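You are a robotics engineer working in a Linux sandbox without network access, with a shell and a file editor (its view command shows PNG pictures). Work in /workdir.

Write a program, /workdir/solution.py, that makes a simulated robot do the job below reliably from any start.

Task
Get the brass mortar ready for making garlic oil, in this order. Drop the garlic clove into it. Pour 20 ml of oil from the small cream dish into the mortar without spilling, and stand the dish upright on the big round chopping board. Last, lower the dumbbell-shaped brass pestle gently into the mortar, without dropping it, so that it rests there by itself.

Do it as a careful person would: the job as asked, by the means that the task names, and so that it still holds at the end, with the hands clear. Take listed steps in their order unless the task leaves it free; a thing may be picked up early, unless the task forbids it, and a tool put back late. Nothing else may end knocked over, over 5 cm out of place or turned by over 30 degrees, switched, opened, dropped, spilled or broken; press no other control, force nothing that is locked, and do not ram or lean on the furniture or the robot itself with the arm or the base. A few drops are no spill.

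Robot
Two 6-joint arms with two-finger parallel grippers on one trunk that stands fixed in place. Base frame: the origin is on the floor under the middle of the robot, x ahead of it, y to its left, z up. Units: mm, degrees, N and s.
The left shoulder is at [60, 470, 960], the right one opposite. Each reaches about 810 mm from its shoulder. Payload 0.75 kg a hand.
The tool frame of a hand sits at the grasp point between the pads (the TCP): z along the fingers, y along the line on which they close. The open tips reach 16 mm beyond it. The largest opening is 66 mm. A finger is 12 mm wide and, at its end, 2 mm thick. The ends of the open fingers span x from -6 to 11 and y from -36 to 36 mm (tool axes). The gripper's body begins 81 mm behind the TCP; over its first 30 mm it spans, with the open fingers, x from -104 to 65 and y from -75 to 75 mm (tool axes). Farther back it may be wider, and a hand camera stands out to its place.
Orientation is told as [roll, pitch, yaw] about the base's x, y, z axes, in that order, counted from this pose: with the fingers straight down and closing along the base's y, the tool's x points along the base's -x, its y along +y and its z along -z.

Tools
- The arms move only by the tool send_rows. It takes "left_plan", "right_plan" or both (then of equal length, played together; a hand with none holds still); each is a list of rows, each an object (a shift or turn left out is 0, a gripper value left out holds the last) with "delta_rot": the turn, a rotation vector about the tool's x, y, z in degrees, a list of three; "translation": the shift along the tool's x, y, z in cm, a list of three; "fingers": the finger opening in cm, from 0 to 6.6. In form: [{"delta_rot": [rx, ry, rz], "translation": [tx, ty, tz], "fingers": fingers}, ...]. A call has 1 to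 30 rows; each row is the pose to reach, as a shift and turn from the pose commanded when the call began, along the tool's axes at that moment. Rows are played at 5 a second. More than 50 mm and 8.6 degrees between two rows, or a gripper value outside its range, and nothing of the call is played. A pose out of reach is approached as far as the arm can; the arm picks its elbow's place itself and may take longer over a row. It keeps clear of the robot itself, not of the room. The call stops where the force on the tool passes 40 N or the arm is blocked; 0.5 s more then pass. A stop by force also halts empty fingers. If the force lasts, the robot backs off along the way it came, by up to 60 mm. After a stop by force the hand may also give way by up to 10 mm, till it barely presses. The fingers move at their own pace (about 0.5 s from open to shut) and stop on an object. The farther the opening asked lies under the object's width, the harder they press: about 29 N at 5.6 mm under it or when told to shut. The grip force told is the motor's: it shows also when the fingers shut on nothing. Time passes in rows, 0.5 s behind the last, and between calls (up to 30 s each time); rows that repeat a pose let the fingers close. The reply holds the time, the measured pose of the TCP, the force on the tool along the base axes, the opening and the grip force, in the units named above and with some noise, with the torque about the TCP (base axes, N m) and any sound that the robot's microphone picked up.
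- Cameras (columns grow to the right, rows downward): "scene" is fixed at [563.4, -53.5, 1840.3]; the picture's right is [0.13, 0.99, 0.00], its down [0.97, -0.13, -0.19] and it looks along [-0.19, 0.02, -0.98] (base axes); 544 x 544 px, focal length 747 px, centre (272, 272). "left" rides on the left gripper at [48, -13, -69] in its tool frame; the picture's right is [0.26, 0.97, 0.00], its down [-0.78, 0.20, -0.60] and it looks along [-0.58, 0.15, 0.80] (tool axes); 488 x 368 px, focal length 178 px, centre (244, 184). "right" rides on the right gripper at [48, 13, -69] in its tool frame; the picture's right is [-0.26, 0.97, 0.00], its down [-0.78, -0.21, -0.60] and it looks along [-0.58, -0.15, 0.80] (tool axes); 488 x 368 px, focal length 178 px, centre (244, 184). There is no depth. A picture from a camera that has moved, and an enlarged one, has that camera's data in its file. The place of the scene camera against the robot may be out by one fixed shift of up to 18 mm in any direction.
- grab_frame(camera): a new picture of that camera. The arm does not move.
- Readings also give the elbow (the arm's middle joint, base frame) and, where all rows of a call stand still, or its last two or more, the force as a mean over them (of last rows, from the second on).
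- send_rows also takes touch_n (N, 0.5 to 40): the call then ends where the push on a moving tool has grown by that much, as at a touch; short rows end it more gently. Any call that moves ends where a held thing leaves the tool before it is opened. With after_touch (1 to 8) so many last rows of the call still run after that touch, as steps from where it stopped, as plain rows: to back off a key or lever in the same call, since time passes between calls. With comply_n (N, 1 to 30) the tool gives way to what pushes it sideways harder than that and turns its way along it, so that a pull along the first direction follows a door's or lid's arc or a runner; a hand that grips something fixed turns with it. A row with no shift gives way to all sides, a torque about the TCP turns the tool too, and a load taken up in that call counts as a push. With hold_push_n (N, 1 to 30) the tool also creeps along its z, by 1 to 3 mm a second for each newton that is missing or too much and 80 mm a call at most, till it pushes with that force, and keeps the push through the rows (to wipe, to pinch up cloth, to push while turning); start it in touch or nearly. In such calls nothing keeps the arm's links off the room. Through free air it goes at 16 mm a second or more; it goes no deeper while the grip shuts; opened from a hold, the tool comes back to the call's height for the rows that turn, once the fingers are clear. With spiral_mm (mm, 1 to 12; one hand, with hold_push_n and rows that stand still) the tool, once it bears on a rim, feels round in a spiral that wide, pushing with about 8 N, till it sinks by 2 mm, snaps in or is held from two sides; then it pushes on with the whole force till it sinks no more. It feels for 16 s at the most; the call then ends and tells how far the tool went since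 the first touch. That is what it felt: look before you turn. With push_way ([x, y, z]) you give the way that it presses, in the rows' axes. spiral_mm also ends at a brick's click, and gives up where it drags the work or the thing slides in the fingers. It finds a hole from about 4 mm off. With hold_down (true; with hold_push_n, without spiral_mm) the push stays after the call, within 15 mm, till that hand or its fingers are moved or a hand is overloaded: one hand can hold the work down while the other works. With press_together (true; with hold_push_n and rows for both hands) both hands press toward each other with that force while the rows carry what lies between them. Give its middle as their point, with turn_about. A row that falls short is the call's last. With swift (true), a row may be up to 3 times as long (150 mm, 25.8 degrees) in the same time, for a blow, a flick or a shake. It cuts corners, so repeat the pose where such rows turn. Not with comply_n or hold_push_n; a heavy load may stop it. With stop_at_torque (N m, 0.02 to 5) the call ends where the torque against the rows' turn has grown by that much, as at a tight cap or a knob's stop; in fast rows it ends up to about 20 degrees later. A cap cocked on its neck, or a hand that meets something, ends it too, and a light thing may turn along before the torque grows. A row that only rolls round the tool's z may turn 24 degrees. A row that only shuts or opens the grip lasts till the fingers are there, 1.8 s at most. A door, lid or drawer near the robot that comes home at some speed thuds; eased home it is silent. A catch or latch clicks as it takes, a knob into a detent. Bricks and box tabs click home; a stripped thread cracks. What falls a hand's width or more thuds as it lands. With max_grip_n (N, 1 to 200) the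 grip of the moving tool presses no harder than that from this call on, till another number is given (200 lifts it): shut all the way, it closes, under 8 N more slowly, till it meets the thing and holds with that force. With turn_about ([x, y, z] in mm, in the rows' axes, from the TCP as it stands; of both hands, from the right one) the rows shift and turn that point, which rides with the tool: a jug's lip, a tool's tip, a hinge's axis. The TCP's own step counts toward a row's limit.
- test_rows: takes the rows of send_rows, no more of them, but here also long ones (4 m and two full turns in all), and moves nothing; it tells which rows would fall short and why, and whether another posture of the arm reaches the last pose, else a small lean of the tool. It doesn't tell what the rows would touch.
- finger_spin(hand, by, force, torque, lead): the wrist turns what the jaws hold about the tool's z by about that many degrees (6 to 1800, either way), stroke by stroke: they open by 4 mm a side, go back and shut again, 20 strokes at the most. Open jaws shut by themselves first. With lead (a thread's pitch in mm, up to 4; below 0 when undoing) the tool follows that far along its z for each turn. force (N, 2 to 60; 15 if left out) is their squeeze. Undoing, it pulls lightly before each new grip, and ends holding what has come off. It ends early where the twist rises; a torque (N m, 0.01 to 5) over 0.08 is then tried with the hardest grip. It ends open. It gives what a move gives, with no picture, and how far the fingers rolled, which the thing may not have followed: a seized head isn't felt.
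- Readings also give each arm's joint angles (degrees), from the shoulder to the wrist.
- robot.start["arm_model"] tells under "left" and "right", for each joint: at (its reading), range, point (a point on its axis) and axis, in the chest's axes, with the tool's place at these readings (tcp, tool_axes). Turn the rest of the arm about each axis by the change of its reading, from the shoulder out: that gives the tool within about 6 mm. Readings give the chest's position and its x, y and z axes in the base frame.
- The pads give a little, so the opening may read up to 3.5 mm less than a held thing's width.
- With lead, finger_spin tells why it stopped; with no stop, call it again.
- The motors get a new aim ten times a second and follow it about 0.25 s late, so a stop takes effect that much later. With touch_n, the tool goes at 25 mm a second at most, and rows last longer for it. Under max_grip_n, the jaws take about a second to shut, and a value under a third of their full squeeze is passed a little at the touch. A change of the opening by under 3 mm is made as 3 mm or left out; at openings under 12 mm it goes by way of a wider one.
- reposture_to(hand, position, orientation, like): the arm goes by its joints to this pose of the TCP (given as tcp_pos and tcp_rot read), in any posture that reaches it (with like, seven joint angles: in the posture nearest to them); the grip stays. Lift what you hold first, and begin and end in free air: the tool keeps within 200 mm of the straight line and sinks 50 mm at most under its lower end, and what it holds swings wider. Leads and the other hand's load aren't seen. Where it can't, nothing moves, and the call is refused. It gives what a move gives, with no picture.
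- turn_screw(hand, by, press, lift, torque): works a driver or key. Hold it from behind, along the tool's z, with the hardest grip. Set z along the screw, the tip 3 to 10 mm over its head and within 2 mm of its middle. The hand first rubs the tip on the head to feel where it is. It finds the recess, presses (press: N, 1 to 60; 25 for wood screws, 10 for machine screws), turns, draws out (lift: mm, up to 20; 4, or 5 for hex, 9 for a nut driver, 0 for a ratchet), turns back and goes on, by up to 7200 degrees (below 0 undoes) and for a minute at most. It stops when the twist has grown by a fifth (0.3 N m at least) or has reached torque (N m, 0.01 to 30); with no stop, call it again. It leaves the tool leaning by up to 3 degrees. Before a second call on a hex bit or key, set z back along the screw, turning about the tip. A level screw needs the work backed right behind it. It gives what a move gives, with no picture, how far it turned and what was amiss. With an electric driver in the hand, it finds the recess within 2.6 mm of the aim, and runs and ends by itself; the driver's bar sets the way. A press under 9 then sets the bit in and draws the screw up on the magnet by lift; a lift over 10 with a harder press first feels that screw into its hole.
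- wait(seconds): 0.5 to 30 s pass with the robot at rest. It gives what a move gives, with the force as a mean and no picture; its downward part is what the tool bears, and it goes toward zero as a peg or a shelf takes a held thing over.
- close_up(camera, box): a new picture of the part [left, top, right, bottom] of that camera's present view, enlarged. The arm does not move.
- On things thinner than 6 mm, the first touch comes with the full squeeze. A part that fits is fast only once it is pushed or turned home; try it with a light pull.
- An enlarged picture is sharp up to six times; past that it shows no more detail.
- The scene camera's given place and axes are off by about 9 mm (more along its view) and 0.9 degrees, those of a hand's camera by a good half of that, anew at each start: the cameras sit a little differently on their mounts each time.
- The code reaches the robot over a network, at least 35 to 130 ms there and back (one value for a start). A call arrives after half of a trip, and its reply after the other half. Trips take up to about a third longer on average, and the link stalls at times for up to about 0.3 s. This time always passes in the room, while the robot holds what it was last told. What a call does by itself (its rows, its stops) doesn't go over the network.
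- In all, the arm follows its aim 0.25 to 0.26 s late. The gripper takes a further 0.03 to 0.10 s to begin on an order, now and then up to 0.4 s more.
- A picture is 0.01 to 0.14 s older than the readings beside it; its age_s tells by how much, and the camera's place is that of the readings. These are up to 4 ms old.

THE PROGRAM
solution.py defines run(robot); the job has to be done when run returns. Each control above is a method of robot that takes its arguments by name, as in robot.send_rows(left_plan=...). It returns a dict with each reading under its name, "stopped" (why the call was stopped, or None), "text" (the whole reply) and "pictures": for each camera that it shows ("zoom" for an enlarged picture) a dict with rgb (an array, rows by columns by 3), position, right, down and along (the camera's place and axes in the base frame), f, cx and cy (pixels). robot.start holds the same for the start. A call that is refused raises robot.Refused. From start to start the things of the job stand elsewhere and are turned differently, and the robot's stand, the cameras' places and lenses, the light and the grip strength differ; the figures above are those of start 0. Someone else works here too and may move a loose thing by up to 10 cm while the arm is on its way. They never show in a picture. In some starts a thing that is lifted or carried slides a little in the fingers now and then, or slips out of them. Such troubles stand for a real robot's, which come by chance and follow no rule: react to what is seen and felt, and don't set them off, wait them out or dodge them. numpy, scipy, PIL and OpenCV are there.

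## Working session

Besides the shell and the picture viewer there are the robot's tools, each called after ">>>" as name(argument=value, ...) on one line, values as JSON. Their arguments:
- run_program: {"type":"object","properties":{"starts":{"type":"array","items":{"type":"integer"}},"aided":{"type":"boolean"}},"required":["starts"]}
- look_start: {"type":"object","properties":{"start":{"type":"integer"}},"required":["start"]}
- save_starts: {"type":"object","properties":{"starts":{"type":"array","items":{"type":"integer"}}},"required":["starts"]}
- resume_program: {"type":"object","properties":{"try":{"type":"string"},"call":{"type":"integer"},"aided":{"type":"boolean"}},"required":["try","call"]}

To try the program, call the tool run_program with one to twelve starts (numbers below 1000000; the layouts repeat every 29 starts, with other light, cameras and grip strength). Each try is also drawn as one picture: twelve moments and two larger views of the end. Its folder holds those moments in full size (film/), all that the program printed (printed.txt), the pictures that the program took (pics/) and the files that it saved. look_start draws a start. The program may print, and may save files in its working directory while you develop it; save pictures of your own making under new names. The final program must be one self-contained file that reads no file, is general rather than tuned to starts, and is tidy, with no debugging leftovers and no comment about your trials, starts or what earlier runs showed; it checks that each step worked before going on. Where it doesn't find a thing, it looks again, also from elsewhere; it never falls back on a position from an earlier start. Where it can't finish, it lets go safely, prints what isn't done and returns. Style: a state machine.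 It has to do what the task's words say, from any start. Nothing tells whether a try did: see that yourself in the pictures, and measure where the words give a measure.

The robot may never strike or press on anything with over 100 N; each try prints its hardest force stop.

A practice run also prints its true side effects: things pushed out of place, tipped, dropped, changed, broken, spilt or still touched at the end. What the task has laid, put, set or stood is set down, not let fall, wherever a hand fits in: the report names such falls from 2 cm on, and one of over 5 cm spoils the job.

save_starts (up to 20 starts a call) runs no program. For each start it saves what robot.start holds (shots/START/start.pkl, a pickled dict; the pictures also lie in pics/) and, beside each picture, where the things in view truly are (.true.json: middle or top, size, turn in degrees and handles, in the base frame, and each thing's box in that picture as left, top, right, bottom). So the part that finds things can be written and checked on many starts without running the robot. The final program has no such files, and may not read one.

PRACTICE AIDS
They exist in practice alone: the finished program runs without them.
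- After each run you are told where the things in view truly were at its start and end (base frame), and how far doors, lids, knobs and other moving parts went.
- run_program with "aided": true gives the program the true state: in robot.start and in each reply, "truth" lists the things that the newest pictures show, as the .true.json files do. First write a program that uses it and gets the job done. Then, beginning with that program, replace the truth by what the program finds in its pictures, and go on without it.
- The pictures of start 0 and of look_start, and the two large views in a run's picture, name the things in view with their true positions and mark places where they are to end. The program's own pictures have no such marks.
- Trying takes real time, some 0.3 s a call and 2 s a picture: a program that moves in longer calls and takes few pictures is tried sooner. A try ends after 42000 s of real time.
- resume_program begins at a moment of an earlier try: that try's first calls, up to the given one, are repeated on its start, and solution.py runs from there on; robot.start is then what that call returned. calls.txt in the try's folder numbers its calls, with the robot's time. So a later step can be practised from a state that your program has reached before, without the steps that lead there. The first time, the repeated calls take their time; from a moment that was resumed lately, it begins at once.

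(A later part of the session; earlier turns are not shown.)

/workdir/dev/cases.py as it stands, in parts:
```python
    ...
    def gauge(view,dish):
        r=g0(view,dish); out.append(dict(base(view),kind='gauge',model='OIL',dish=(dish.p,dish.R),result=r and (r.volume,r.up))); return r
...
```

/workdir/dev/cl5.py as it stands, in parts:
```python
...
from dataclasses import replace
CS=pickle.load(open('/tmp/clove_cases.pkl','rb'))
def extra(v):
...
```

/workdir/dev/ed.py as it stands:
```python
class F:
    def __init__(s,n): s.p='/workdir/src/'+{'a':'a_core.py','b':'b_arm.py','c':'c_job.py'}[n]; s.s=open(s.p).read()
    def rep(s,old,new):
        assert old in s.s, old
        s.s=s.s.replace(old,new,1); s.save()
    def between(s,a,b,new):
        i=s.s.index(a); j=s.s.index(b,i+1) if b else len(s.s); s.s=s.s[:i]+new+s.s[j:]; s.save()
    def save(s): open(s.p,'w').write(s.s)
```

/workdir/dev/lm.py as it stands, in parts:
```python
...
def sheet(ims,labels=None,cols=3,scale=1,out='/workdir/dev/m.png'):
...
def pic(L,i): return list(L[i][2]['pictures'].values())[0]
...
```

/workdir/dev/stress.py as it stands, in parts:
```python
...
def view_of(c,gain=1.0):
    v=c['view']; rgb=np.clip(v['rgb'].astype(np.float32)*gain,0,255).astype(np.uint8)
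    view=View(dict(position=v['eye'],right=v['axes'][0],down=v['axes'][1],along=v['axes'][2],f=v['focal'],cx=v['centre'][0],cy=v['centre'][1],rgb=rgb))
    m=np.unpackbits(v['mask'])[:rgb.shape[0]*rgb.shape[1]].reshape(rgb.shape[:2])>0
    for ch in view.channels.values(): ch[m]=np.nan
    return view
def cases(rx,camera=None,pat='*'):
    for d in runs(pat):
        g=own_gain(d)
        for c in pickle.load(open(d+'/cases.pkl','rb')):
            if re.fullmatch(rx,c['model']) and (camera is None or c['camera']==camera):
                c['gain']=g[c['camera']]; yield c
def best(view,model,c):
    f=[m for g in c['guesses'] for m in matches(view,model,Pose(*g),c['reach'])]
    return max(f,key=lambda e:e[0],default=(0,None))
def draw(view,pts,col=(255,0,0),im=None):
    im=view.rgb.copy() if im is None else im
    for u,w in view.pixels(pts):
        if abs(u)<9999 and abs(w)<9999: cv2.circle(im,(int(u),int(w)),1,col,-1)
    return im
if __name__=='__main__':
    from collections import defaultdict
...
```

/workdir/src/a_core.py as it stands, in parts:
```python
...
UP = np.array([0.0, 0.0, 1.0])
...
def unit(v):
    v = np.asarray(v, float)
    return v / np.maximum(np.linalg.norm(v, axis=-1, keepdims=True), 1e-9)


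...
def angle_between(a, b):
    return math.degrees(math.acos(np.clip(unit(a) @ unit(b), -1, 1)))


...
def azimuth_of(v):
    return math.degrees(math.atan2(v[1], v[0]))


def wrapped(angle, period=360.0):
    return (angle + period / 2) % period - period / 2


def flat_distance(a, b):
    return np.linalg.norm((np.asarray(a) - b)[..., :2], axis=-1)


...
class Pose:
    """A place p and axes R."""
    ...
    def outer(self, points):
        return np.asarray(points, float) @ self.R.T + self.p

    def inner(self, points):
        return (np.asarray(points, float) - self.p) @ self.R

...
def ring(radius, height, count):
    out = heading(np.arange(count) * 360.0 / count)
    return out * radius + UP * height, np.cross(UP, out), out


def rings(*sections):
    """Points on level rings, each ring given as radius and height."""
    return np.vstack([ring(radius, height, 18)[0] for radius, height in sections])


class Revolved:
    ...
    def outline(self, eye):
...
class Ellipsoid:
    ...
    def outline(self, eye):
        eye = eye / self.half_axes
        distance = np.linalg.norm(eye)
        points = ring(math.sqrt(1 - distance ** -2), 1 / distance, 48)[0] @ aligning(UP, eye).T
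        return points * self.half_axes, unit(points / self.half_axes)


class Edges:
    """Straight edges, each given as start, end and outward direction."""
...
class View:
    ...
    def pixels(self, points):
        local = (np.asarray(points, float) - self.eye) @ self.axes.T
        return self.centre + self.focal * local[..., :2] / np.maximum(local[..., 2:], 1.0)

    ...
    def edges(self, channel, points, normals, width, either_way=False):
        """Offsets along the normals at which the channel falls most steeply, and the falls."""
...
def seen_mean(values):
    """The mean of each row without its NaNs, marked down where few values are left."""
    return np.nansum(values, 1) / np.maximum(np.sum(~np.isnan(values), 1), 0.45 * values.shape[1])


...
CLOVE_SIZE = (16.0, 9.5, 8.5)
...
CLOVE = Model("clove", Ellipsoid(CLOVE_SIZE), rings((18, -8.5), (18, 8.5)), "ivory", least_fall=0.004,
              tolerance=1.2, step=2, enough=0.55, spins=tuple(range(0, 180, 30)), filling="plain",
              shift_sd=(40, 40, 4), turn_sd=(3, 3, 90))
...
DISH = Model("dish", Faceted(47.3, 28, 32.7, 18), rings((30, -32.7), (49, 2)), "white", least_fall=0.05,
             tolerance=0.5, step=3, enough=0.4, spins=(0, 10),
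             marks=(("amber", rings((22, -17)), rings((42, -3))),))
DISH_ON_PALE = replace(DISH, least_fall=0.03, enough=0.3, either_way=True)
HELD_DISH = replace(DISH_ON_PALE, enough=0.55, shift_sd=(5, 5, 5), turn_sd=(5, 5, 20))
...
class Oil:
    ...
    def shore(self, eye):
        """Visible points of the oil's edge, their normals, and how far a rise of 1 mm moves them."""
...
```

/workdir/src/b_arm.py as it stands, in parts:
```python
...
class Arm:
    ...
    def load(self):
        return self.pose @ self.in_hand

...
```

View /workdir/dev/m.png

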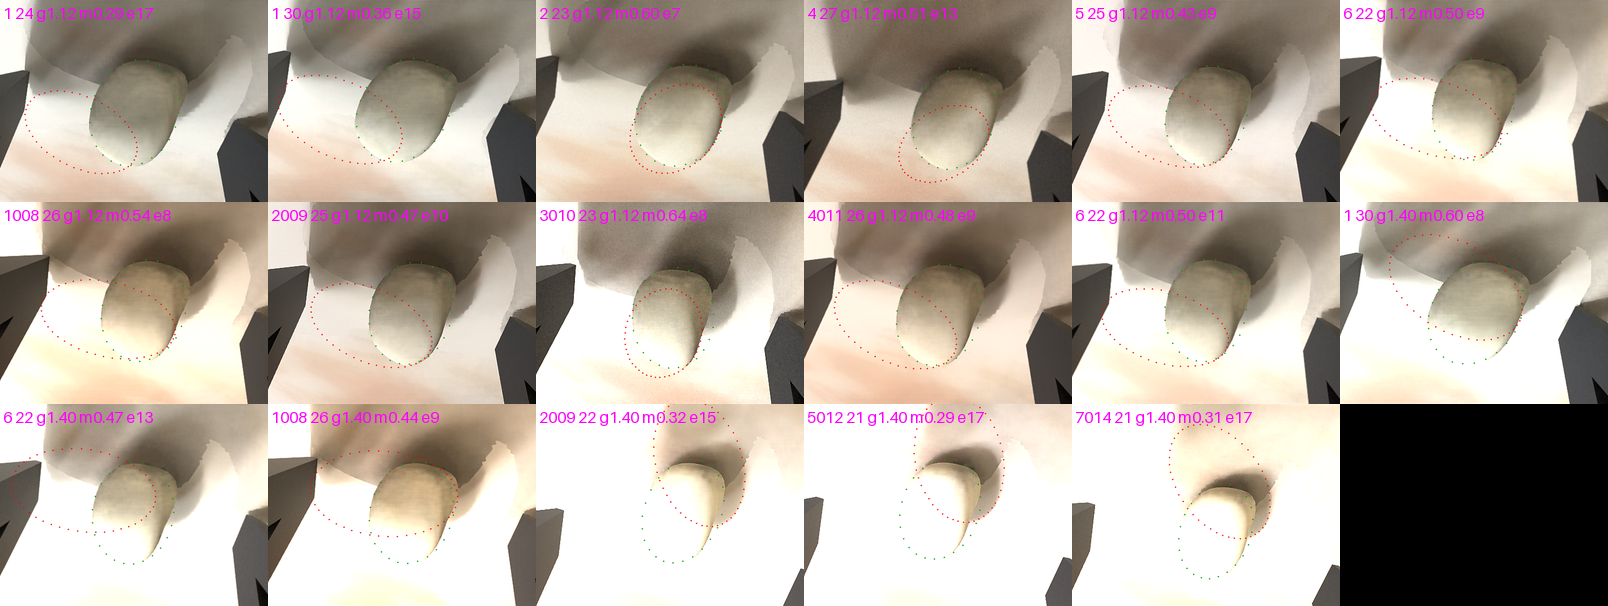

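```bash
cd /workdir/dev; cat > cl7.py <<'E'
from stress import *
from dataclasses import replace
CS=pickle.load(open('/tmp/clove_cases.pkl','rb'))
def extra(v):
    s=cv2.GaussianBlur(v.rgb.astype(np.float32),(0,0),max(0.5,v.focal/700))
    nan=np.isnan(v.channels['light']); iv=v.channels['ivory']
    glare=np.clip((s.max(2)-235)/15,0,1)
    add={'soft':np.log(s[...,2]+40),'pale':np.clip(s.mean(2)/40-3,0,1),
     'f1':np.maximum(glare,np.clip(iv*40+0.3,0,1))*v.channels['plain'],
     'f2':np.maximum(glare,np.clip(iv*30+0.4,0,1)),
     'f3':np.maximum(np.clip(s.mean(2)/40-4,0,1),np.clip(iv*40+0.2,0,1)),
     'iv':iv*4}
    for k,a in add.items(): a=a.astype(np.float32); a[nan]=np.nan; v.channels[k]=a
    return v
def ell(k): return ring(1,0,18)[0]*np.array(CLOVE_SIZE)*k
mk=(('iv',ell(.7),ell(1.5)),)
V={}
B=dict(channel='soft',either_way=True,least_fall=0.02)
for name,kw in dict(
  a=dict(B,filling='plain',marks=mk),
  b=dict(B,filling='f1'),
  c=dict(B,filling='f2'),
  d=dict(B,filling='f3'),
  e=dict(B,filling='f3',marks=mk),
  f=dict(B,filling='f3',channel='white'),
  g=dict(B,filling='f3',channel='light'),
  ).items(): V[name]=replace(CLOVE,**kw)
if __name__=='__main__':
  for g in map(float,sys.argv[1:]):
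    views=[extra(view_of(c,g/c['gain'])) for c in CS]
    for name,model in V.items():
        R=[]
        for c,v in zip(CS,views):
            m,p=best(v,model,c); r=Pose(*c['result'])
            R.append((m,flat_distance(p.p,r.p) if p else 99,abs(wrapped(azimuth_of(p.R[:,0])-azimuth_of(r.R[:,0]),180)) if p else 99,p.p[2]-r.p[2] if p else 0))
        R=np.array(R)
        print(g,name,'merit',np.percentile(R[:,0],[0,10,50]).round(2),'err',np.percentile(R[:,1],[50,90,100]).round(1),'spin',np.percentile(R[:,2],[50,90,100]).round(0),'dz',np.percentile(R[:,3],[0,50,100]).round(1))
E
python3 cl7.py 1.1 1.3 > /tmp/a.txt & python3 cl7.py 1.2 1.45 > /tmp/b.txt; wait; sort /tmp/a.txt /tmp/b.txt
```

```text
1.1 a merit [0.19 0.31 0.55] err [ 1.4  7.8 11.2] spin [ 6. 28. 62.] dz [-3.7  0.3  2.1]
1.1 b merit [0.3  0.42 0.72] err [ 1.7  4.  16.2] spin [ 9. 17. 74.] dz [-3.5  0.5  4. ]
1.1 c merit [0.31 0.43 0.69] err [ 1.7  4.6 16.2] spin [ 9. 17. 74.] dz [-3.7  0.5  4.1]
1.1 d merit [0.34 0.46 0.74] err [ 1.5  3.9 11.3] spin [ 8. 17. 74.] dz [-3.7  0.4  2.3]
1.1 e merit [0.21 0.29 0.53] err [1.2 3.3 8.2] spin [ 6. 13. 66.] dz [-3.7  0.3  2.2]
1.1 f merit [0.37 0.51 0.77] err [ 1.3  3.5 12. ] spin [ 6. 15. 86.] dz [-3.5  0.2  2.8]
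1.1 g merit [0.29 0.35 0.62] err [1.2 3.9 9.5] spin [ 6. 18. 82.] dz [-4.   0.2  2.4]
1.2 a merit [0.19 0.24 0.43] err [ 2.2  7.4 14.8] spin [13. 31. 70.] dz [-3.4  0.4  4. ]
1.2 b merit [0.27 0.37 0.57] err [ 1.4  4.7 11.2] spin [ 6. 24. 76.] dz [-3.7  0.3  2. ]
1.2 c merit [0.28 0.36 0.58] err [ 1.5  4.7 11.2] spin [ 6. 25. 76.] dz [-3.7  0.4  2. ]
1.2 d merit [0.27 0.36 0.6 ] err [1.6 4.7 9.8] spin [ 6. 24. 79.] dz [-3.5  0.4  2. ]
1.2 e merit [0.15 0.22 0.36] err [ 1.7  6.3 18.1] spin [ 9. 29. 74.] dz [-3.4  0.4  3.1]
1.2 f merit [0.29 0.37 0.64] err [ 1.6  5.5 11.3] spin [ 7. 19. 78.] dz [-3.3  0.4  2.9]
1.2 g merit [0.22 0.28 0.44] err [ 2.5  7.4 16.2] spin [10. 25. 78.] dz [-3.4  0.4  1.9]
1.3 a merit [0.17 0.22 0.3 ] err [ 4.  8. 15.] spin [17. 29. 69.] dz [-3.5  0.7  2.2]
1.3 b merit [0.24 0.32 0.42] err [ 2.8  7.5 14.4] spin [14. 24. 77.] dz [-3.7  0.7  2.1]
1.3 c merit [0.25 0.3  0.41] err [ 2.7  8.  13.5] spin [15. 30. 77.] dz [-3.7  0.7  1.9]
1.3 d merit [0.23 0.32 0.42] err [ 2.7  9.1 19.1] spin [13. 36. 85.] dz [-3.7  0.6  3.1]
1.3 e merit [0.15 0.19 0.26] err [2.3 5.5 7.9] spin [12. 33. 67.] dz [-1.4  0.6  2.7]
1.3 f merit [0.23 0.32 0.44] err [ 3.   8.  17.3] spin [14. 30. 83.] dz [-3.9  0.6  2.8]
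1.3 g merit [0.2  0.26 0.35] err [ 2.5  7.7 22.7] spin [14. 32. 77.] dz [-3.4  0.7  1.7]
1.45 a merit [0.16 0.2  0.24] err [ 5.5 11.  17.6] spin [20. 34. 76.] dz [-3.6  0.8  1.9]
1.45 b merit [0.22 0.27 0.35] err [ 4.4 12.  18. ] spin [18. 47. 88.] dz [-3.8  0.7  2.6]
1.45 c merit [0.22 0.27 0.34] err [ 4.5 12.  18. ] spin [19. 45. 88.] dz [-3.8  0.7  2.6]
1.45 d merit [0.21 0.26 0.34] err [ 3.8 13.7 18. ] spin [18. 62. 88.] dz [-3.8  0.7  3. ]
1.45 e merit [0.14 0.17 0.22] err [ 4.2  7.5 17.3] spin [15. 43. 82.] dz [-3.6  0.8  2.1]
1.45 f merit [0.23 0.24 0.35] err [ 4.6 14.4 17.1] spin [20. 68. 89.] dz [-3.6  0.7  3.2]
1.45 g merit [0.18 0.21 0.3 ] err [ 4.1  7.9 14.3] spin [19. 56. 86.] dz [-3.6  0.7  2.1]
```

```bash
cd /workdir/dev; cat > hd1.py <<'E'
from stress import *
CS=[c for c in cases('HELD_DISH|DISH|DISH_ON_PALE','right') if c['kind']=='find' and c['result']]
pickle.dump(CS,open('/tmp/dish_cases.pkl','wb'))
ims=[];lab=[]
for g in (1.15,1.25,1.4):
    miss=0
    for k,c in enumerate(CS):
        model=G[c['model']]; v=view_of(c,g/c['gain']); m,p=best(v,model,c); r=Pose(*c['result'])
        if m<model.enough:
            miss+=1
            if g==1.4 and miss%4==0:
                ims.append(draw(v,v.outline(DISH.shape,p or r)[0])); lab.append('%s %d m%.2f e%.1f'%(c['run'][9:],c['i'],m,np.linalg.norm(p.p-r.p) if p else 99))
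    print(g,miss,len(CS))
sheet(ims[:18],lab,6,0.55)
E
python3 hd1.py
```

```text
1.15 3 318
1.25 13 318
1.4 76 318
```

View /workdir/dev/m.png

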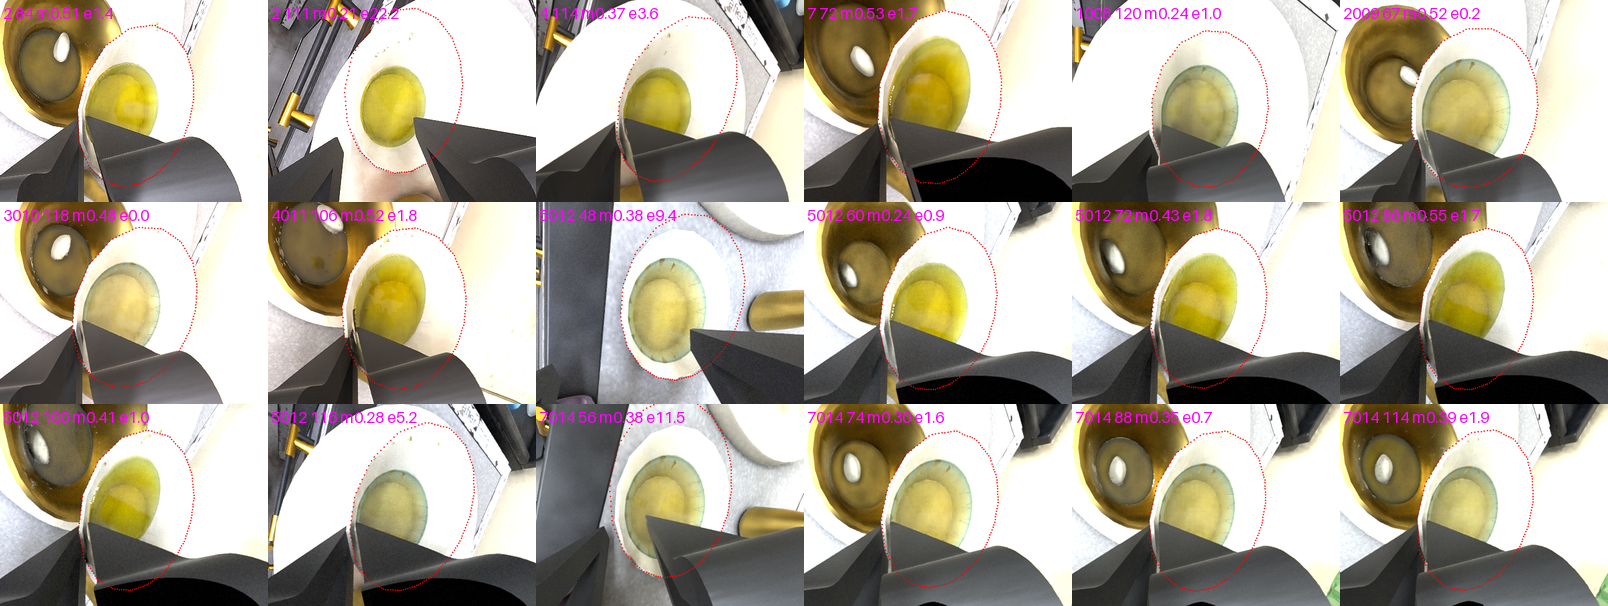

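```bash
cd /workdir/dev; rm -rf src_v3; cp -r ../src src_v3; python3 - <<'E'
from ed import F
a=F('a')
a.rep('''def colour_channels(rgb, grain):
    """Measures of brightness and colour; gold and plain are shares from 0 to 1."""
    smooth = cv2.GaussianBlur(rgb.astype(np.float32), (0, 0), 0.7)
''','''BLOWN_OUT, FLAT = 248, 1e-5


def colour_channels(rgb, grain):
    """Measures of brightness and colour, all flat where the picture is blown out."""
    smooth = np.minimum(cv2.GaussianBlur(rgb.astype(np.float32), (0, 0), 0.7), BLOWN_OUT)
''')
a.rep('''        seen = ~np.isnan(fall[:, len(offsets) // 2])
''','''        seen = np.abs(fall[:, len(offsets) // 2]) > FLAT
''')
a.rep('''        gain = np.tanh((np.abs(gain) if either_way else gain) / softness)
        scores.append(seen_mean(gain))
''','''        gain[np.abs(gain) < FLAT] = math.nan
        scores.append(seen_mean(np.tanh((np.abs(gain) if either_way else gain) / softness)))
''')
E
cat > hd2.py <<'E'
from stress import *
CS=pickle.load(open('/tmp/dish_cases.pkl','rb'))
for g in map(float,sys.argv[1:]):
    from collections import defaultdict
    T=defaultdict(list); D=[]
    for k,c in enumerate(CS):
        model=G[c['model']]; v=view_of(c,g/c['gain']); m,p=best(v,model,c); r=Pose(*c['result'])
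        T[c['model']].append((m,np.linalg.norm(p.p-r.p) if p else 99,angle_between(p.axis,r.axis) if p else 99))
        if c['model']=='HELD_DISH' and m>=model.enough and angle_between(r.axis,UP)<6:
            a,b,e=gauge(view_of(c),r),gauge(v,p),gauge(v,Pose(*c['guesses'][0]))
            if a: D.append(((b.volume-a.volume) if b else np.nan,(e.volume-a.volume) if e else np.nan))
    for n,R in T.items():
        R=np.array(R); ok=R[:,0]>=G[n].enough
        print(g,n,'found',ok.sum(),len(R),'merit',np.percentile(R[:,0],[0,10,50]).round(2),'err',np.percentile(R[ok,1],[50,90,100]).round(1),'ang',np.percentile(R[ok,2],[50,90,100]).round(1))
    D=np.array(D); print('  gauge err (refit | previous pose) nan',np.isnan(D).sum(0),len(D),'mean',np.nanmean(D,0).round(2),'sd',np.nanstd(D,0).round(2),'max',np.nanmax(np.abs(D),0).round(1))
E
python3 hd2.py 1.0 1.25 > /tmp/a.txt & python3 hd2.py 1.15 1.4 > /tmp/b.txt; wait; cat /tmp/a.txt /tmp/b.txt
```

```text
1.0 DISH found 52 52 merit [0.71 0.81 0.92] err [0.  0.  0.1] ang [0.  0.  0.1]
1.0 HELD_DISH found 254 254 merit [0.65 0.75 0.81] err [0.1 0.7 4.3] ang [0.1 0.5 2.1]
1.0 DISH_ON_PALE found 12 12 merit [0.74 0.74 0.77] err [0.  0.  0.1] ang [0.  0.1 0.1]
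  gauge err (refit | previous pose) nan [0 2] 216 mean [-0.03 -0.42] sd [0.14 1.53] max [ 0.7 11.5]
1.25 DISH found 51 52 merit [0.39 0.79 0.91] err [0.  0.1 0.3] ang [0.1 0.2 0.3]
1.25 HELD_DISH found 247 254 merit [0.   0.71 0.81] err [ 0.4  1.4 12.1] ang [ 0.3  0.9 11.3]
1.25 DISH_ON_PALE found 12 12 merit [0.57 0.63 0.71] err [ 0.2  1.8 20.4] ang [0.2 2.1 5.8]
  gauge err (refit | previous pose) nan [1 2] 209 mean [-0.21 -0.51] sd [0.81 1.53] max [ 8.7 11.8]
1.15 DISH found 52 52 merit [0.72 0.8  0.91] err [0.  0.1 0.3] ang [0.  0.1 0.3]
1.15 HELD_DISH found 251 254 merit [0.47 0.74 0.81] err [0.2 1.2 4.8] ang [0.2 0.6 3. ]
1.15 DISH_ON_PALE found 12 12 merit [0.71 0.72 0.75] err [0.1 0.2 1.1] ang [0.1 0.3 0.6]
  gauge err (refit | previous pose) nan [0 2] 213 mean [-0.11 -0.46] sd [0.69 1.54] max [ 8.1 12.1]
1.4 DISH found 50 52 merit [0.3  0.72 0.88] err [0.1 0.3 9.2] ang [0.1 0.2 3.3]
1.4 HELD_DISH found 212 254 merit [0.   0.45 0.78] err [0.5 1.9 3.5] ang [0.5 1.2 4.9]
1.4 DISH_ON_PALE found 12 12 merit [0.53 0.53 0.65] err [ 0.9 19.1 24.2] ang [1.1 2.8 3.9]
  gauge err (refit | previous pose) nan [0 1] 174 mean [-0.32 -0.57] sd [0.58 1.62] max [ 3.7 11.7]
```

```bash
cd /workdir/dev; cat > hd3.py <<'E'
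from stress import *
CS=pickle.load(open('/tmp/dish_cases.pkl','rb'))
ims=[];lab=[]
for g in map(float,sys.argv[1:]):
    for k,c in enumerate(CS):
        if c['model']!='HELD_DISH': continue
        r=Pose(*c['result'])
        if angle_between(r.axis,UP)>6: continue
        model=G[c['model']]; v=view_of(c,g/c['gain']); m,p=best(v,model,c)
        if m<model.enough: continue
        v0=view_of(c); a,b=gauge(v0,r),gauge(v,p)
        if a and b and abs(a.volume-b.volume)>1.5:
            for vv,pp,o in ((v0,r,a),(v,p,b)):
                im=draw(vv,vv.outline(DISH.shape,pp)[0]); im=draw(vv,pp.outer(o.shore(pp.inner(vv.eye))[0]),(0,0,255),im)
                ims.append(im); lab.append('%s %d g%.2f m%.2f e%.1f V%.1f'%(c['run'][9:],c['i'],g,m,np.linalg.norm(p.p-r.p),o.volume))
print(len(ims)//2); sheet(ims[:16],lab,4,0.8)
E
python3 hd3.py 1.15 1.25 1.4
```

```text
15
```

View /workdir/dev/m.png

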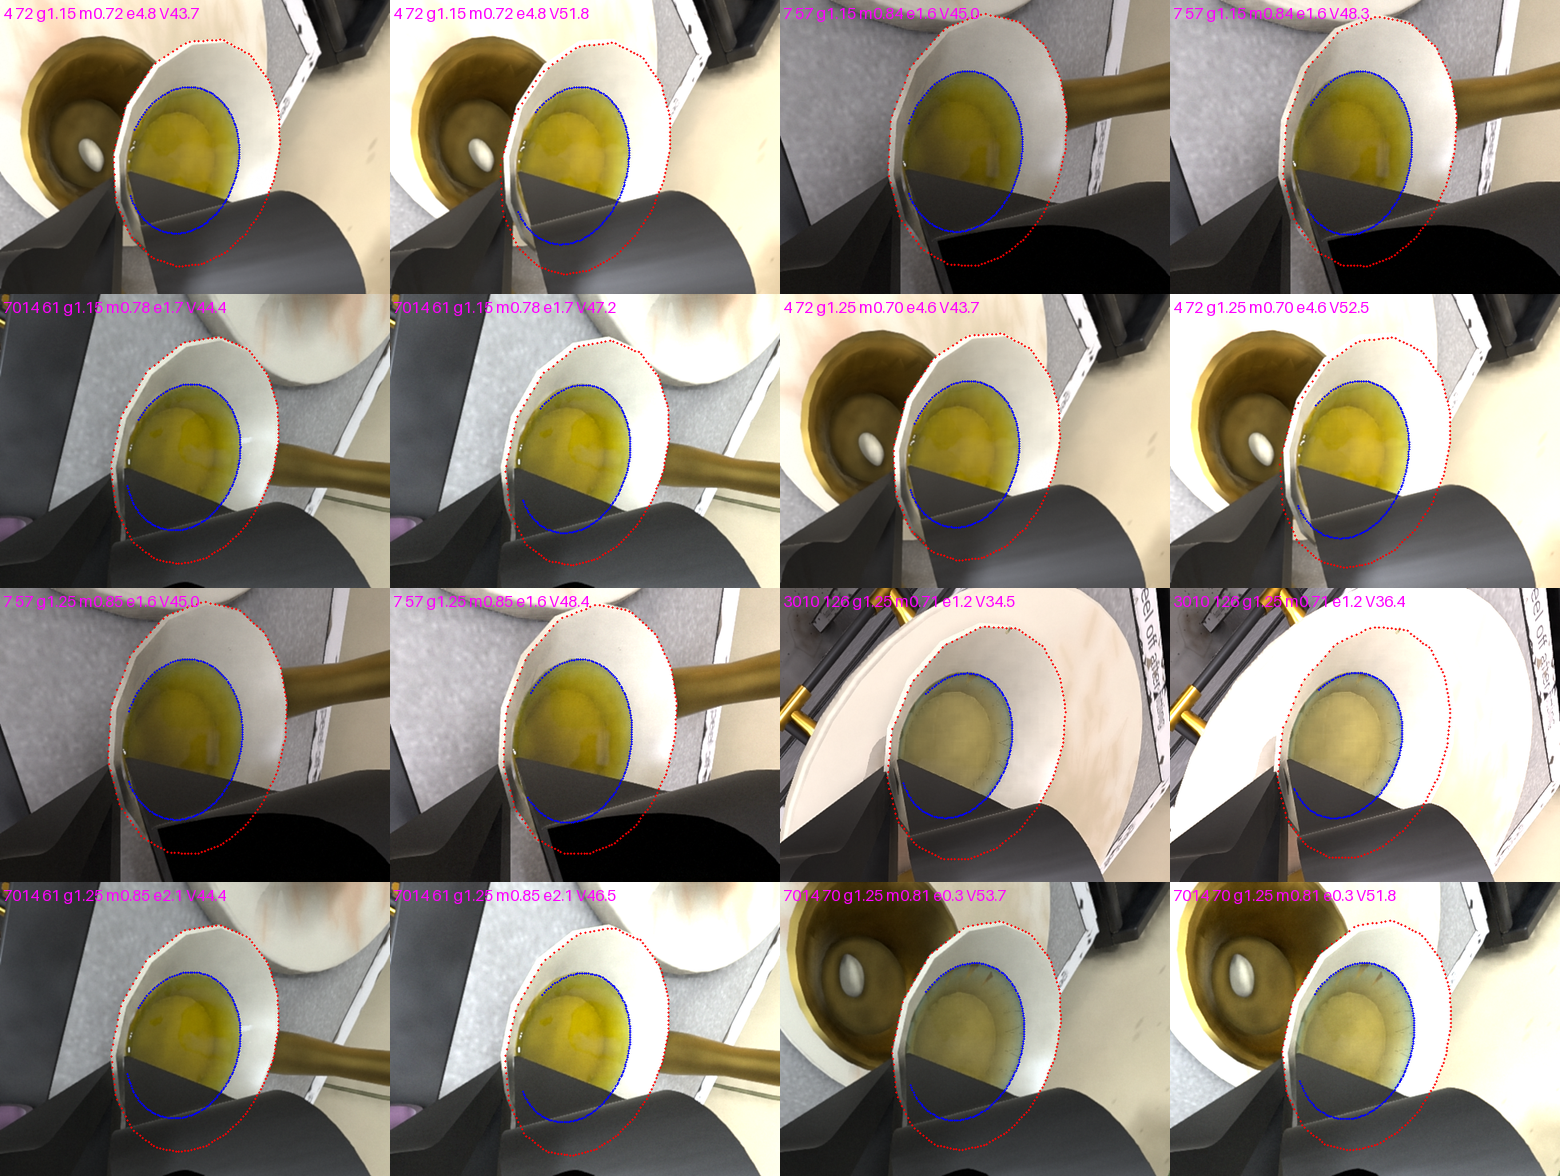

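```bash
cd /workdir/dev; cat > hd4.py <<'E'
from stress import *
CS=pickle.load(open('/tmp/dish_cases.pkl','rb'))
run=None
for c in CS:
    r=Pose(*c['result']); v=view_of(c)
    if c['run']!=run: run=c['run']; print('\n'+run,end=': ')
    px=v.pixels(r.outer(rings((10,-22)))).astype(int); col=np.median(v.rgb[px[:,1].clip(0,367),px[:,0].clip(0,487)],0)
    t=angle_between(r.axis,UP); o=gauge(v,r) if t<9 else None
    print('%d%s%s'%(c['i'],'Y' if col[2]/col[1]<0.3 else 'p','(t%d)'%t if t>=9 else '=%.0f'%o.volume if o else '=?'),end=' ')
E
python3 hd4.py; python3 - <<'E'
import sys; sys.path.insert(0,'/workdir/dev')
from lm import *
L=load('/workdir/runs/017_start7014')
idx=[i for i,l in enumerate(L) if 50<=i<=122 and l[0]=='close_up' and l[1]['camera']=='right']
sheet([pic(L,i)['rgb'] for i in idx],idx,7,0.47)
E
```

```text
016_start1: 52p=54 54p=54 57p=54 59p=54 61p=53 64p=54 67p=54 74p=54 76p=54 78p=54 80Y(t10) 88p=43 90p=43 92p=43 94Y(t13) 102p=36 104p=37 106p=37 108Y(t15) 116p=34 118p=34 120p=34 124p=35 126p=35 129p=35 132p=35 
016_start2: 45Y=46 47Y=46 49Y=46 52Y=47 54Y=46 57Y=44 60Y=45 66Y=46 68Y=46 70Y=47 72Y(t14) 80p=29 82p=28 84p=29 86p(t15) 95Y=24 97Y=24 99Y=24 102Y=27 105p=26 108p=26 111p=24 
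016_start4: 56Y=45 59Y=45 61Y=45 64Y=46 66Y=44 69Y=46 72Y=44 78Y=45 80Y=46 82p=46 84Y(t14) 92p=27 94p=27 96p=26 98Y(t14) 106p=24 108p=24 110p=25 114p=25 116p=27 119p=26 122p=24 
016_start5: 46p=54 49p=54 51p=54 53p=54 55p=46 58p=54 62Y=44 68p=54 70p=54 72p=54 74p(t11) 82p=44 84p=44 86p=44 88p(t15) 96p=38 98p=38 100p=38 102p(t17) 110p=34 112p=34 114p=34 118p=36 120p=36 123p=37 126p=36 
016_start6: 45p=54 48p=54 50p=54 52p=54 54p=54 57p=54 
016_start7: 45p=54 47p=54 50p=54 52p=54 54Y=45 57p=45 60p=45 66p=54 68p=54 70p=54 72Y(t11) 80p=44 82p=44 84p=44 86Y(t15) 94p=37 96p=37 98p=37 100Y(t15) 109p=31 111p=31 113p=31 117p=33 119p=32 122p=32 125p=33 
017_start1008: 48p=54 50p=54 53p=54 55p=54 57Y=45 60p=57 63p=54 70p=54 72p=54 74p=54 76Y(t10) 84p=45 86p=45 88p=45 90Y(t14) 98p=36 100p=36 102p=36 104Y(t15) 112p=33 114p=33 116p=33 120p=36 126p=36 129p=36 132p=35 
017_start2009: 46p=54 48p=54 50p=54 53p=54 55Y=46 58Y=45 61p=53 67p=53 69p=54 71p=54 73p(t11) 81p=48 83p=48 85p=48 87p(t15) 95p=36 97p=36 99p=36 101p(t16) 109p=34 111p=34 113p=34 115p(t17) 123p=32 125p=32 127p=32 131p=35 134p=34 137p=35 140p=34 
017_start3010: 47p=54 50p=54 53p=54 55p=54 57Y=45 60p=47 63p=54 69p=54 71p=54 73p=54 75Y(t11) 84p=46 86p=46 88p=46 90Y(t15) 99p=37 101p=37 103p=37 105Y(t16) 114p=33 116p=33 118p=33 122p=35 126p=35 129p=34 132p=35 
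017_start4011: 48p=54 51p=54 54p=54 56p=54 58Y=46 61Y=44 64p=54 70p=54 72p=54 74p=54 76Y(t12) 85p=46 87p=46 89p=46 91Y(t15) 100p=36 102p=36 104p=36 106Y(t16) 115p=33 117p=33 119p=33 123p=34 125p=34 128p=34 131p=33 
017_start5012: 45p=54 48p=54 50p=54 52p=54 54Y=44 57p=45 60Y=43 66p=54 68p=53 70p=54 72Y(t10) 80p=47 82p=47 84p=47 86Y(t14) 94p=37 96p=37 98p=38 100Y(t16) 108p=32 110p=33 112p=33 116p=35 118p=35 121p=36 124p=34 
017_start6: 45p=54 48p=54 50p=54 52p=54 54p=54 57Y=44 60Y=44 66p=54 68p=54 70p=54 72Y(t11) 80p=48 82p=48 84p=48 86Y(t15) 95p=38 97p=38 99p=38 101Y(t17) 110p=34 112p=34 114p=34 116Y(t16) 125p=30 127p=30 129p=30 133p=32 135p=31 138p=32 141p=32 
017_start7014: 48p=54 51p=54 54p=54 56p=54 58Y=45 61Y=44 64Y=44 70p=54 72p=54 74p=54 76Y(t10) 84p=43 86p=43 88p=43 90Y(t13) 98p=37 100p=38 102p=38 104Y(t14) 112p=32 114p=33 116p=33 120p=34 123p=27 126p=33 129p=33 
```

View /workdir/dev/m.png

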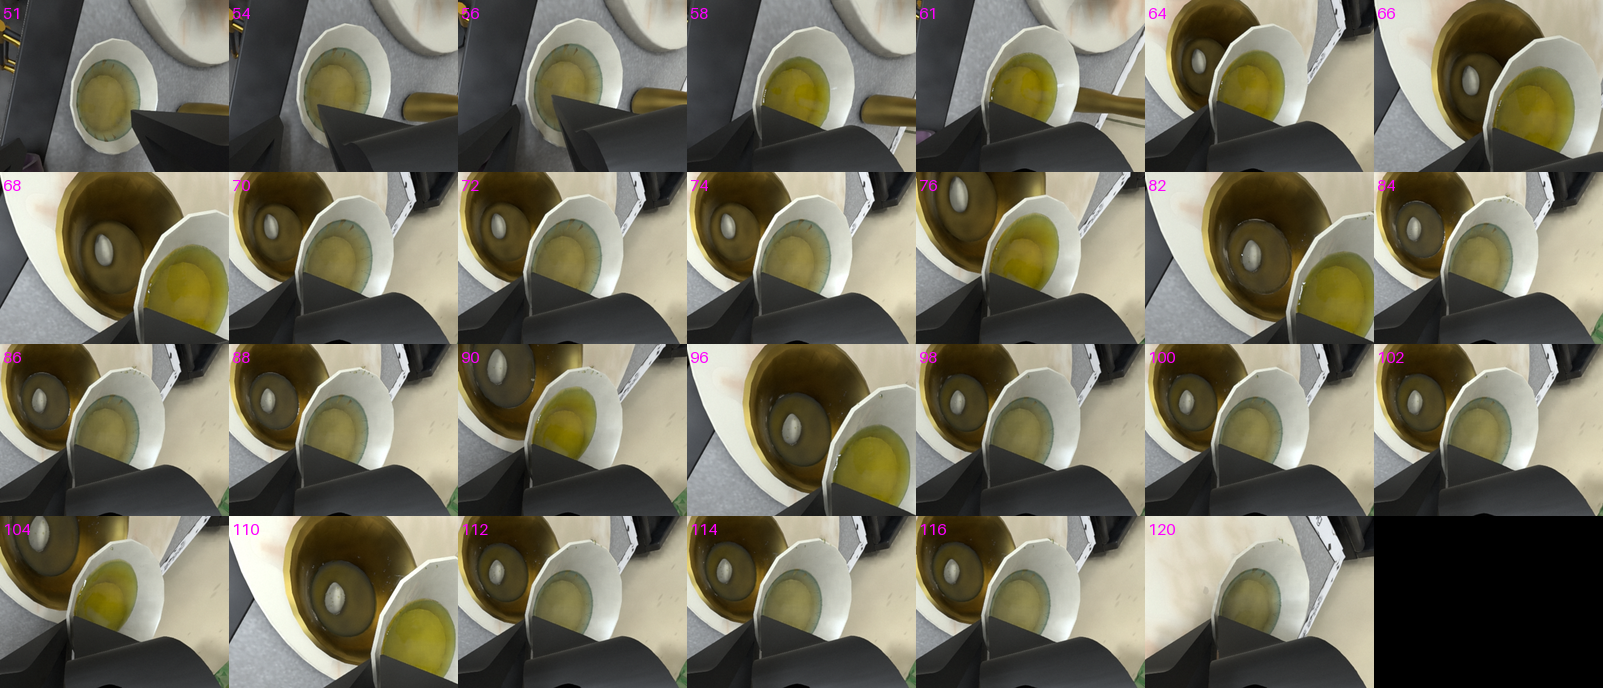

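```bash
cd /workdir/dev; cat > hd5.py <<'E'
from stress import *
CS=pickle.load(open('/tmp/dish_cases.pkl','rb'))
class Rimmed:
    def __init__(s,r,z,n):
        s.o=DISH.shape; lip=ring(r,z,18)[0]; nx=np.roll(lip,-1,0)
        s.e=Edges(list(zip(lip,nx,-(lip+nx)*[1,1,0])),n)
    def outline(s,eye):
        a,b=s.o.outline(eye),s.e.outline(eye)
        return np.vstack([a[0],b[0]]),np.vstack([a[1],b[1]])
if __name__=='__main__':
  # where does the inner edge lie, given the outer fit?
  out=[]
  for c in CS[::3]:
    if c['model']!='HELD_DISH': continue
    r=Pose(*c['result']); v=view_of(c); e=Rimmed(44.7,1.4,4).e
    P,N=v.outline(e,r); off,fall=v.edges('white',P,N,1.2)
    az=np.degrees(np.arctan2(*(e.points[:,1::-1].T)))-azimuth_of(r.inner(v.eye))
    out+=[(wrapped(a),o,f) for a,o,f in zip(az,off,fall) if f==f]
  out=np.array(out)
  for a in range(-180,180,20):
    s=out[(out[:,0]>=a)&(out[:,0]<a+20)]
    if len(s): g=s[s[:,2]>0.03]; print(a,len(s),len(g),np.percentile(g[:,1],[25,50,75]).round(2) if len(g) else '',np.median(s[:,2]).round(3))
E
python3 hd5.py
```

```text
-180 332 49 [0.97 1.07 1.24] 0.004
-160 331 28 [-1.36 -1.16 -0.97] 0.005
-140 331 48 [-1.33 -0.93 -0.37] 0.011
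-120 331 58 [-1.06 -0.74 -0.4 ] 0.017
-100 332 197 [-0.96 -0.8  -0.64] 0.038
-80 332 288 [-1.1  -1.01 -0.94] 0.147
-60 332 286 [-1.11 -1.04 -0.97] 0.269
-40 332 292 [-1.02 -0.98 -0.9 ] 0.348
-20 332 327 [-1.   -0.92 -0.08] 0.376
0 69 69 [-1.   -0.89 -0.78] 0.385
120 6 4 [-0.2   0.01  0.5 ] 0.34
140 152 45 [-0.59 -0.22  0.92] 0.015
160 310 79 [0.94 1.15 1.31] 0.005
```

```bash
cd /workdir/dev; cat > hd6.py <<'E'
from stress import *
from dataclasses import replace
CS=[c for c in pickle.load(open('/tmp/dish_cases.pkl','rb')) if c['model']=='HELD_DISH']
class Rimmed:
    def __init__(s,r,z,cut):
        s.o=DISH.shape; lip=ring(r,z,18)[0]; nx=np.roll(lip,-1,0); s.cut=cut
        s.e=Edges(list(zip(lip,nx,-(lip+nx)*[1,1,0])),8)
    def outline(s,eye):
        a,b=s.o.outline(eye),s.e.outline(eye)
        k=unit(b[0]*[1,1,0])@unit(eye*[1,1,0])>s.cut
        return np.vstack([a[0],b[0][k]]),np.vstack([a[1],b[1][k]])
V={'old':HELD_DISH,'lip':replace(HELD_DISH,shape=Rimmed(45.7,1.0,0)),'lip2':replace(HELD_DISH,shape=Rimmed(45.7,1.0,0),shift_sd=(2,2,2),turn_sd=(3,3,10))}
# groups of consecutive looks at the same oil
from itertools import groupby
for name in sys.argv[1:]:
  model=V[name]
  for g in (0,1.15,1.28,1.4):
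    rows=[]
    for c in CS:
        r=Pose(*c['result'])
        if angle_between(r.axis,UP)>6: continue
        v0=view_of(c); a=gauge(v0,r)
        v=view_of(c,g/c['gain'] if g else 1); m,p=best(v,model,c); b=m>0.5 and gauge(v,p)
        if a: rows.append((m,b.volume-a.volume if b else np.nan))
    R=np.array(rows); d=R[:,1]-np.nanmedian(R[:,1])
    print(name,g,'n',len(R),'nan',np.isnan(d).sum(),'merit',np.percentile(R[:,0],[5,50]).round(2),'median',np.nanmedian(R[:,1]).round(2),'|d| 50/90/98/100',np.nanpercentile(np.abs(d),[50,90,98,100]).round(1))
E
python3 hd6.py old > /tmp/a.txt & python3 hd6.py lip lip2 > /tmp/b.txt; wait; cat /tmp/a.txt /tmp/b.txt
```

```text
old 0 n 216 nan 0 merit [0.72 0.81] median 0.0 |d| 50/90/98/100 [0.  0.1 0.3 0.4]
old 1.15 n 216 nan 1 merit [0.69 0.8 ] median -0.11 |d| 50/90/98/100 [0.1 0.5 1.  8.2]
old 1.28 n 216 nan 6 merit [0.62 0.79] median -0.25 |d| 50/90/98/100 [0.2 0.8 1.4 3.7]
old 1.4 n 216 nan 33 merit [0.   0.78] median -0.37 |d| 50/90/98/100 [0.2 0.7 3.1 7.8]
lip 0 n 216 nan 2 merit [0.54 0.65] median -0.19 |d| 50/90/98/100 [ 0.1  1.   2.6 15.7]
lip 1.15 n 216 nan 3 merit [0.54 0.64] median -0.29 |d| 50/90/98/100 [ 0.2  0.9  2.  11.3]
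lip 1.28 n 216 nan 14 merit [0.47 0.61] median -0.36 |d| 50/90/98/100 [ 0.2  1.1  3.8 17. ]
lip 1.4 n 216 nan 54 merit [0.   0.58] median -0.39 |d| 50/90/98/100 [0.2 1.2 2.8 6.4]
lip2 0 n 216 nan 4 merit [0.53 0.65] median -0.01 |d| 50/90/98/100 [ 0.3  1.3  2.4 11.4]
lip2 1.15 n 216 nan 11 merit [0.51 0.64] median -0.21 |d| 50/90/98/100 [ 0.3  1.5  2.9 11.1]
lip2 1.28 n 216 nan 19 merit [0.43 0.6 ] median -0.29 |d| 50/90/98/100 [ 0.3  2.1  4.6 15.2]
lip2 1.4 n 216 nan 64 merit [0.   0.57] median -0.38 |d| 50/90/98/100 [ 0.5  3.6 11.6 18.2]
```

```bash
cd /workdir/dev; python3 - <<'E'
from ed import F
a=F('a')
a.rep('''    def edges(self, channel, points, normals, width, either_way=False):''','''    def edges(self, channel, points, normals, width, rises=0.0):''')
a.rep('''        fall = np.nan_to_num(np.abs(fall) if either_way else fall)
''','''        fall = np.nan_to_num(counted(fall, rises))
''')
a.rep('''class View:
''','''def counted(fall, rises):
    """Falls as they are or, given a weight for rises, rises as weaker falls."""
    return np.maximum(fall, -rises * fall) if rises else fall


class View:
''')
a.rep("    either_way: bool = False\n","    rises: float = 0.0\n")
a.rep("width, model.either_way)","width, model.rises)")
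a.rep("3 * model.least_fall, model.either_way)]","3 * model.least_fall, model.rises)]")
a.rep("pose.outer(outside), 0.15, False)","pose.outer(outside), 0.15, 0)")
a.rep("softness, either_way in pairs","softness, rises in pairs")
a.rep("np.tanh((np.abs(gain) if either_way else gain) / softness)","np.tanh(counted(gain, rises) / softness)")
a.rep("enough=0.3, either_way=True)","enough=0.3, rises=1.0)")
E
sed -i "s/^V={'old'.*/V={str(w):replace(HELD_DISH,rises=w) for w in (0.15,0.3,0.5,1.0)}/" hd6.py
python3 hd6.py 0.15 0.3 > /tmp/a.txt & python3 hd6.py 0.5 > /tmp/b.txt; wait; cat /tmp/a.txt /tmp/b.txt
```

```text
0.15 0 n 216 nan 12 merit [0.48 0.78] median -0.0 |d| 50/90/98/100 [0.1 0.5 1.8 3. ]
0.15 1.15 n 216 nan 18 merit [0.49 0.79] median -0.13 |d| 50/90/98/100 [0.1 0.7 1.4 6.5]
0.15 1.28 n 216 nan 31 merit [0.35 0.78] median -0.32 |d| 50/90/98/100 [0.2 0.6 1.4 1.8]
0.15 1.4 n 216 nan 49 merit [0.   0.76] median -0.42 |d| 50/90/98/100 [0.2 0.7 1.  2.2]
0.3 0 n 216 nan 7 merit [0.55 0.79] median -0.0 |d| 50/90/98/100 [0.1 0.3 1.4 2.4]
0.3 1.15 n 216 nan 9 merit [0.55 0.8 ] median -0.12 |d| 50/90/98/100 [ 0.1  0.6  1.6 10.5]
0.3 1.28 n 216 nan 22 merit [0.43 0.79] median -0.27 |d| 50/90/98/100 [0.2 0.6 1.4 2.1]
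0.3 1.4 n 216 nan 46 merit [0.   0.77] median -0.4 |d| 50/90/98/100 [0.2 0.7 1.2 2.7]
0.5 0 n 216 nan 0 merit [0.64 0.8 ] median 0.0 |d| 50/90/98/100 [0.1 0.2 1.2 2.6]
0.5 1.15 n 216 nan 2 merit [0.61 0.8 ] median -0.12 |d| 50/90/98/100 [0.1 0.5 1.3 6.7]
0.5 1.28 n 216 nan 12 merit [0.54 0.79] median -0.25 |d| 50/90/98/100 [0.2 0.7 1.9 9.4]
0.5 1.4 n 216 nan 40 merit [0.   0.78] median -0.37 |d| 50/90/98/100 [0.2 0.6 1.3 2.4]
```

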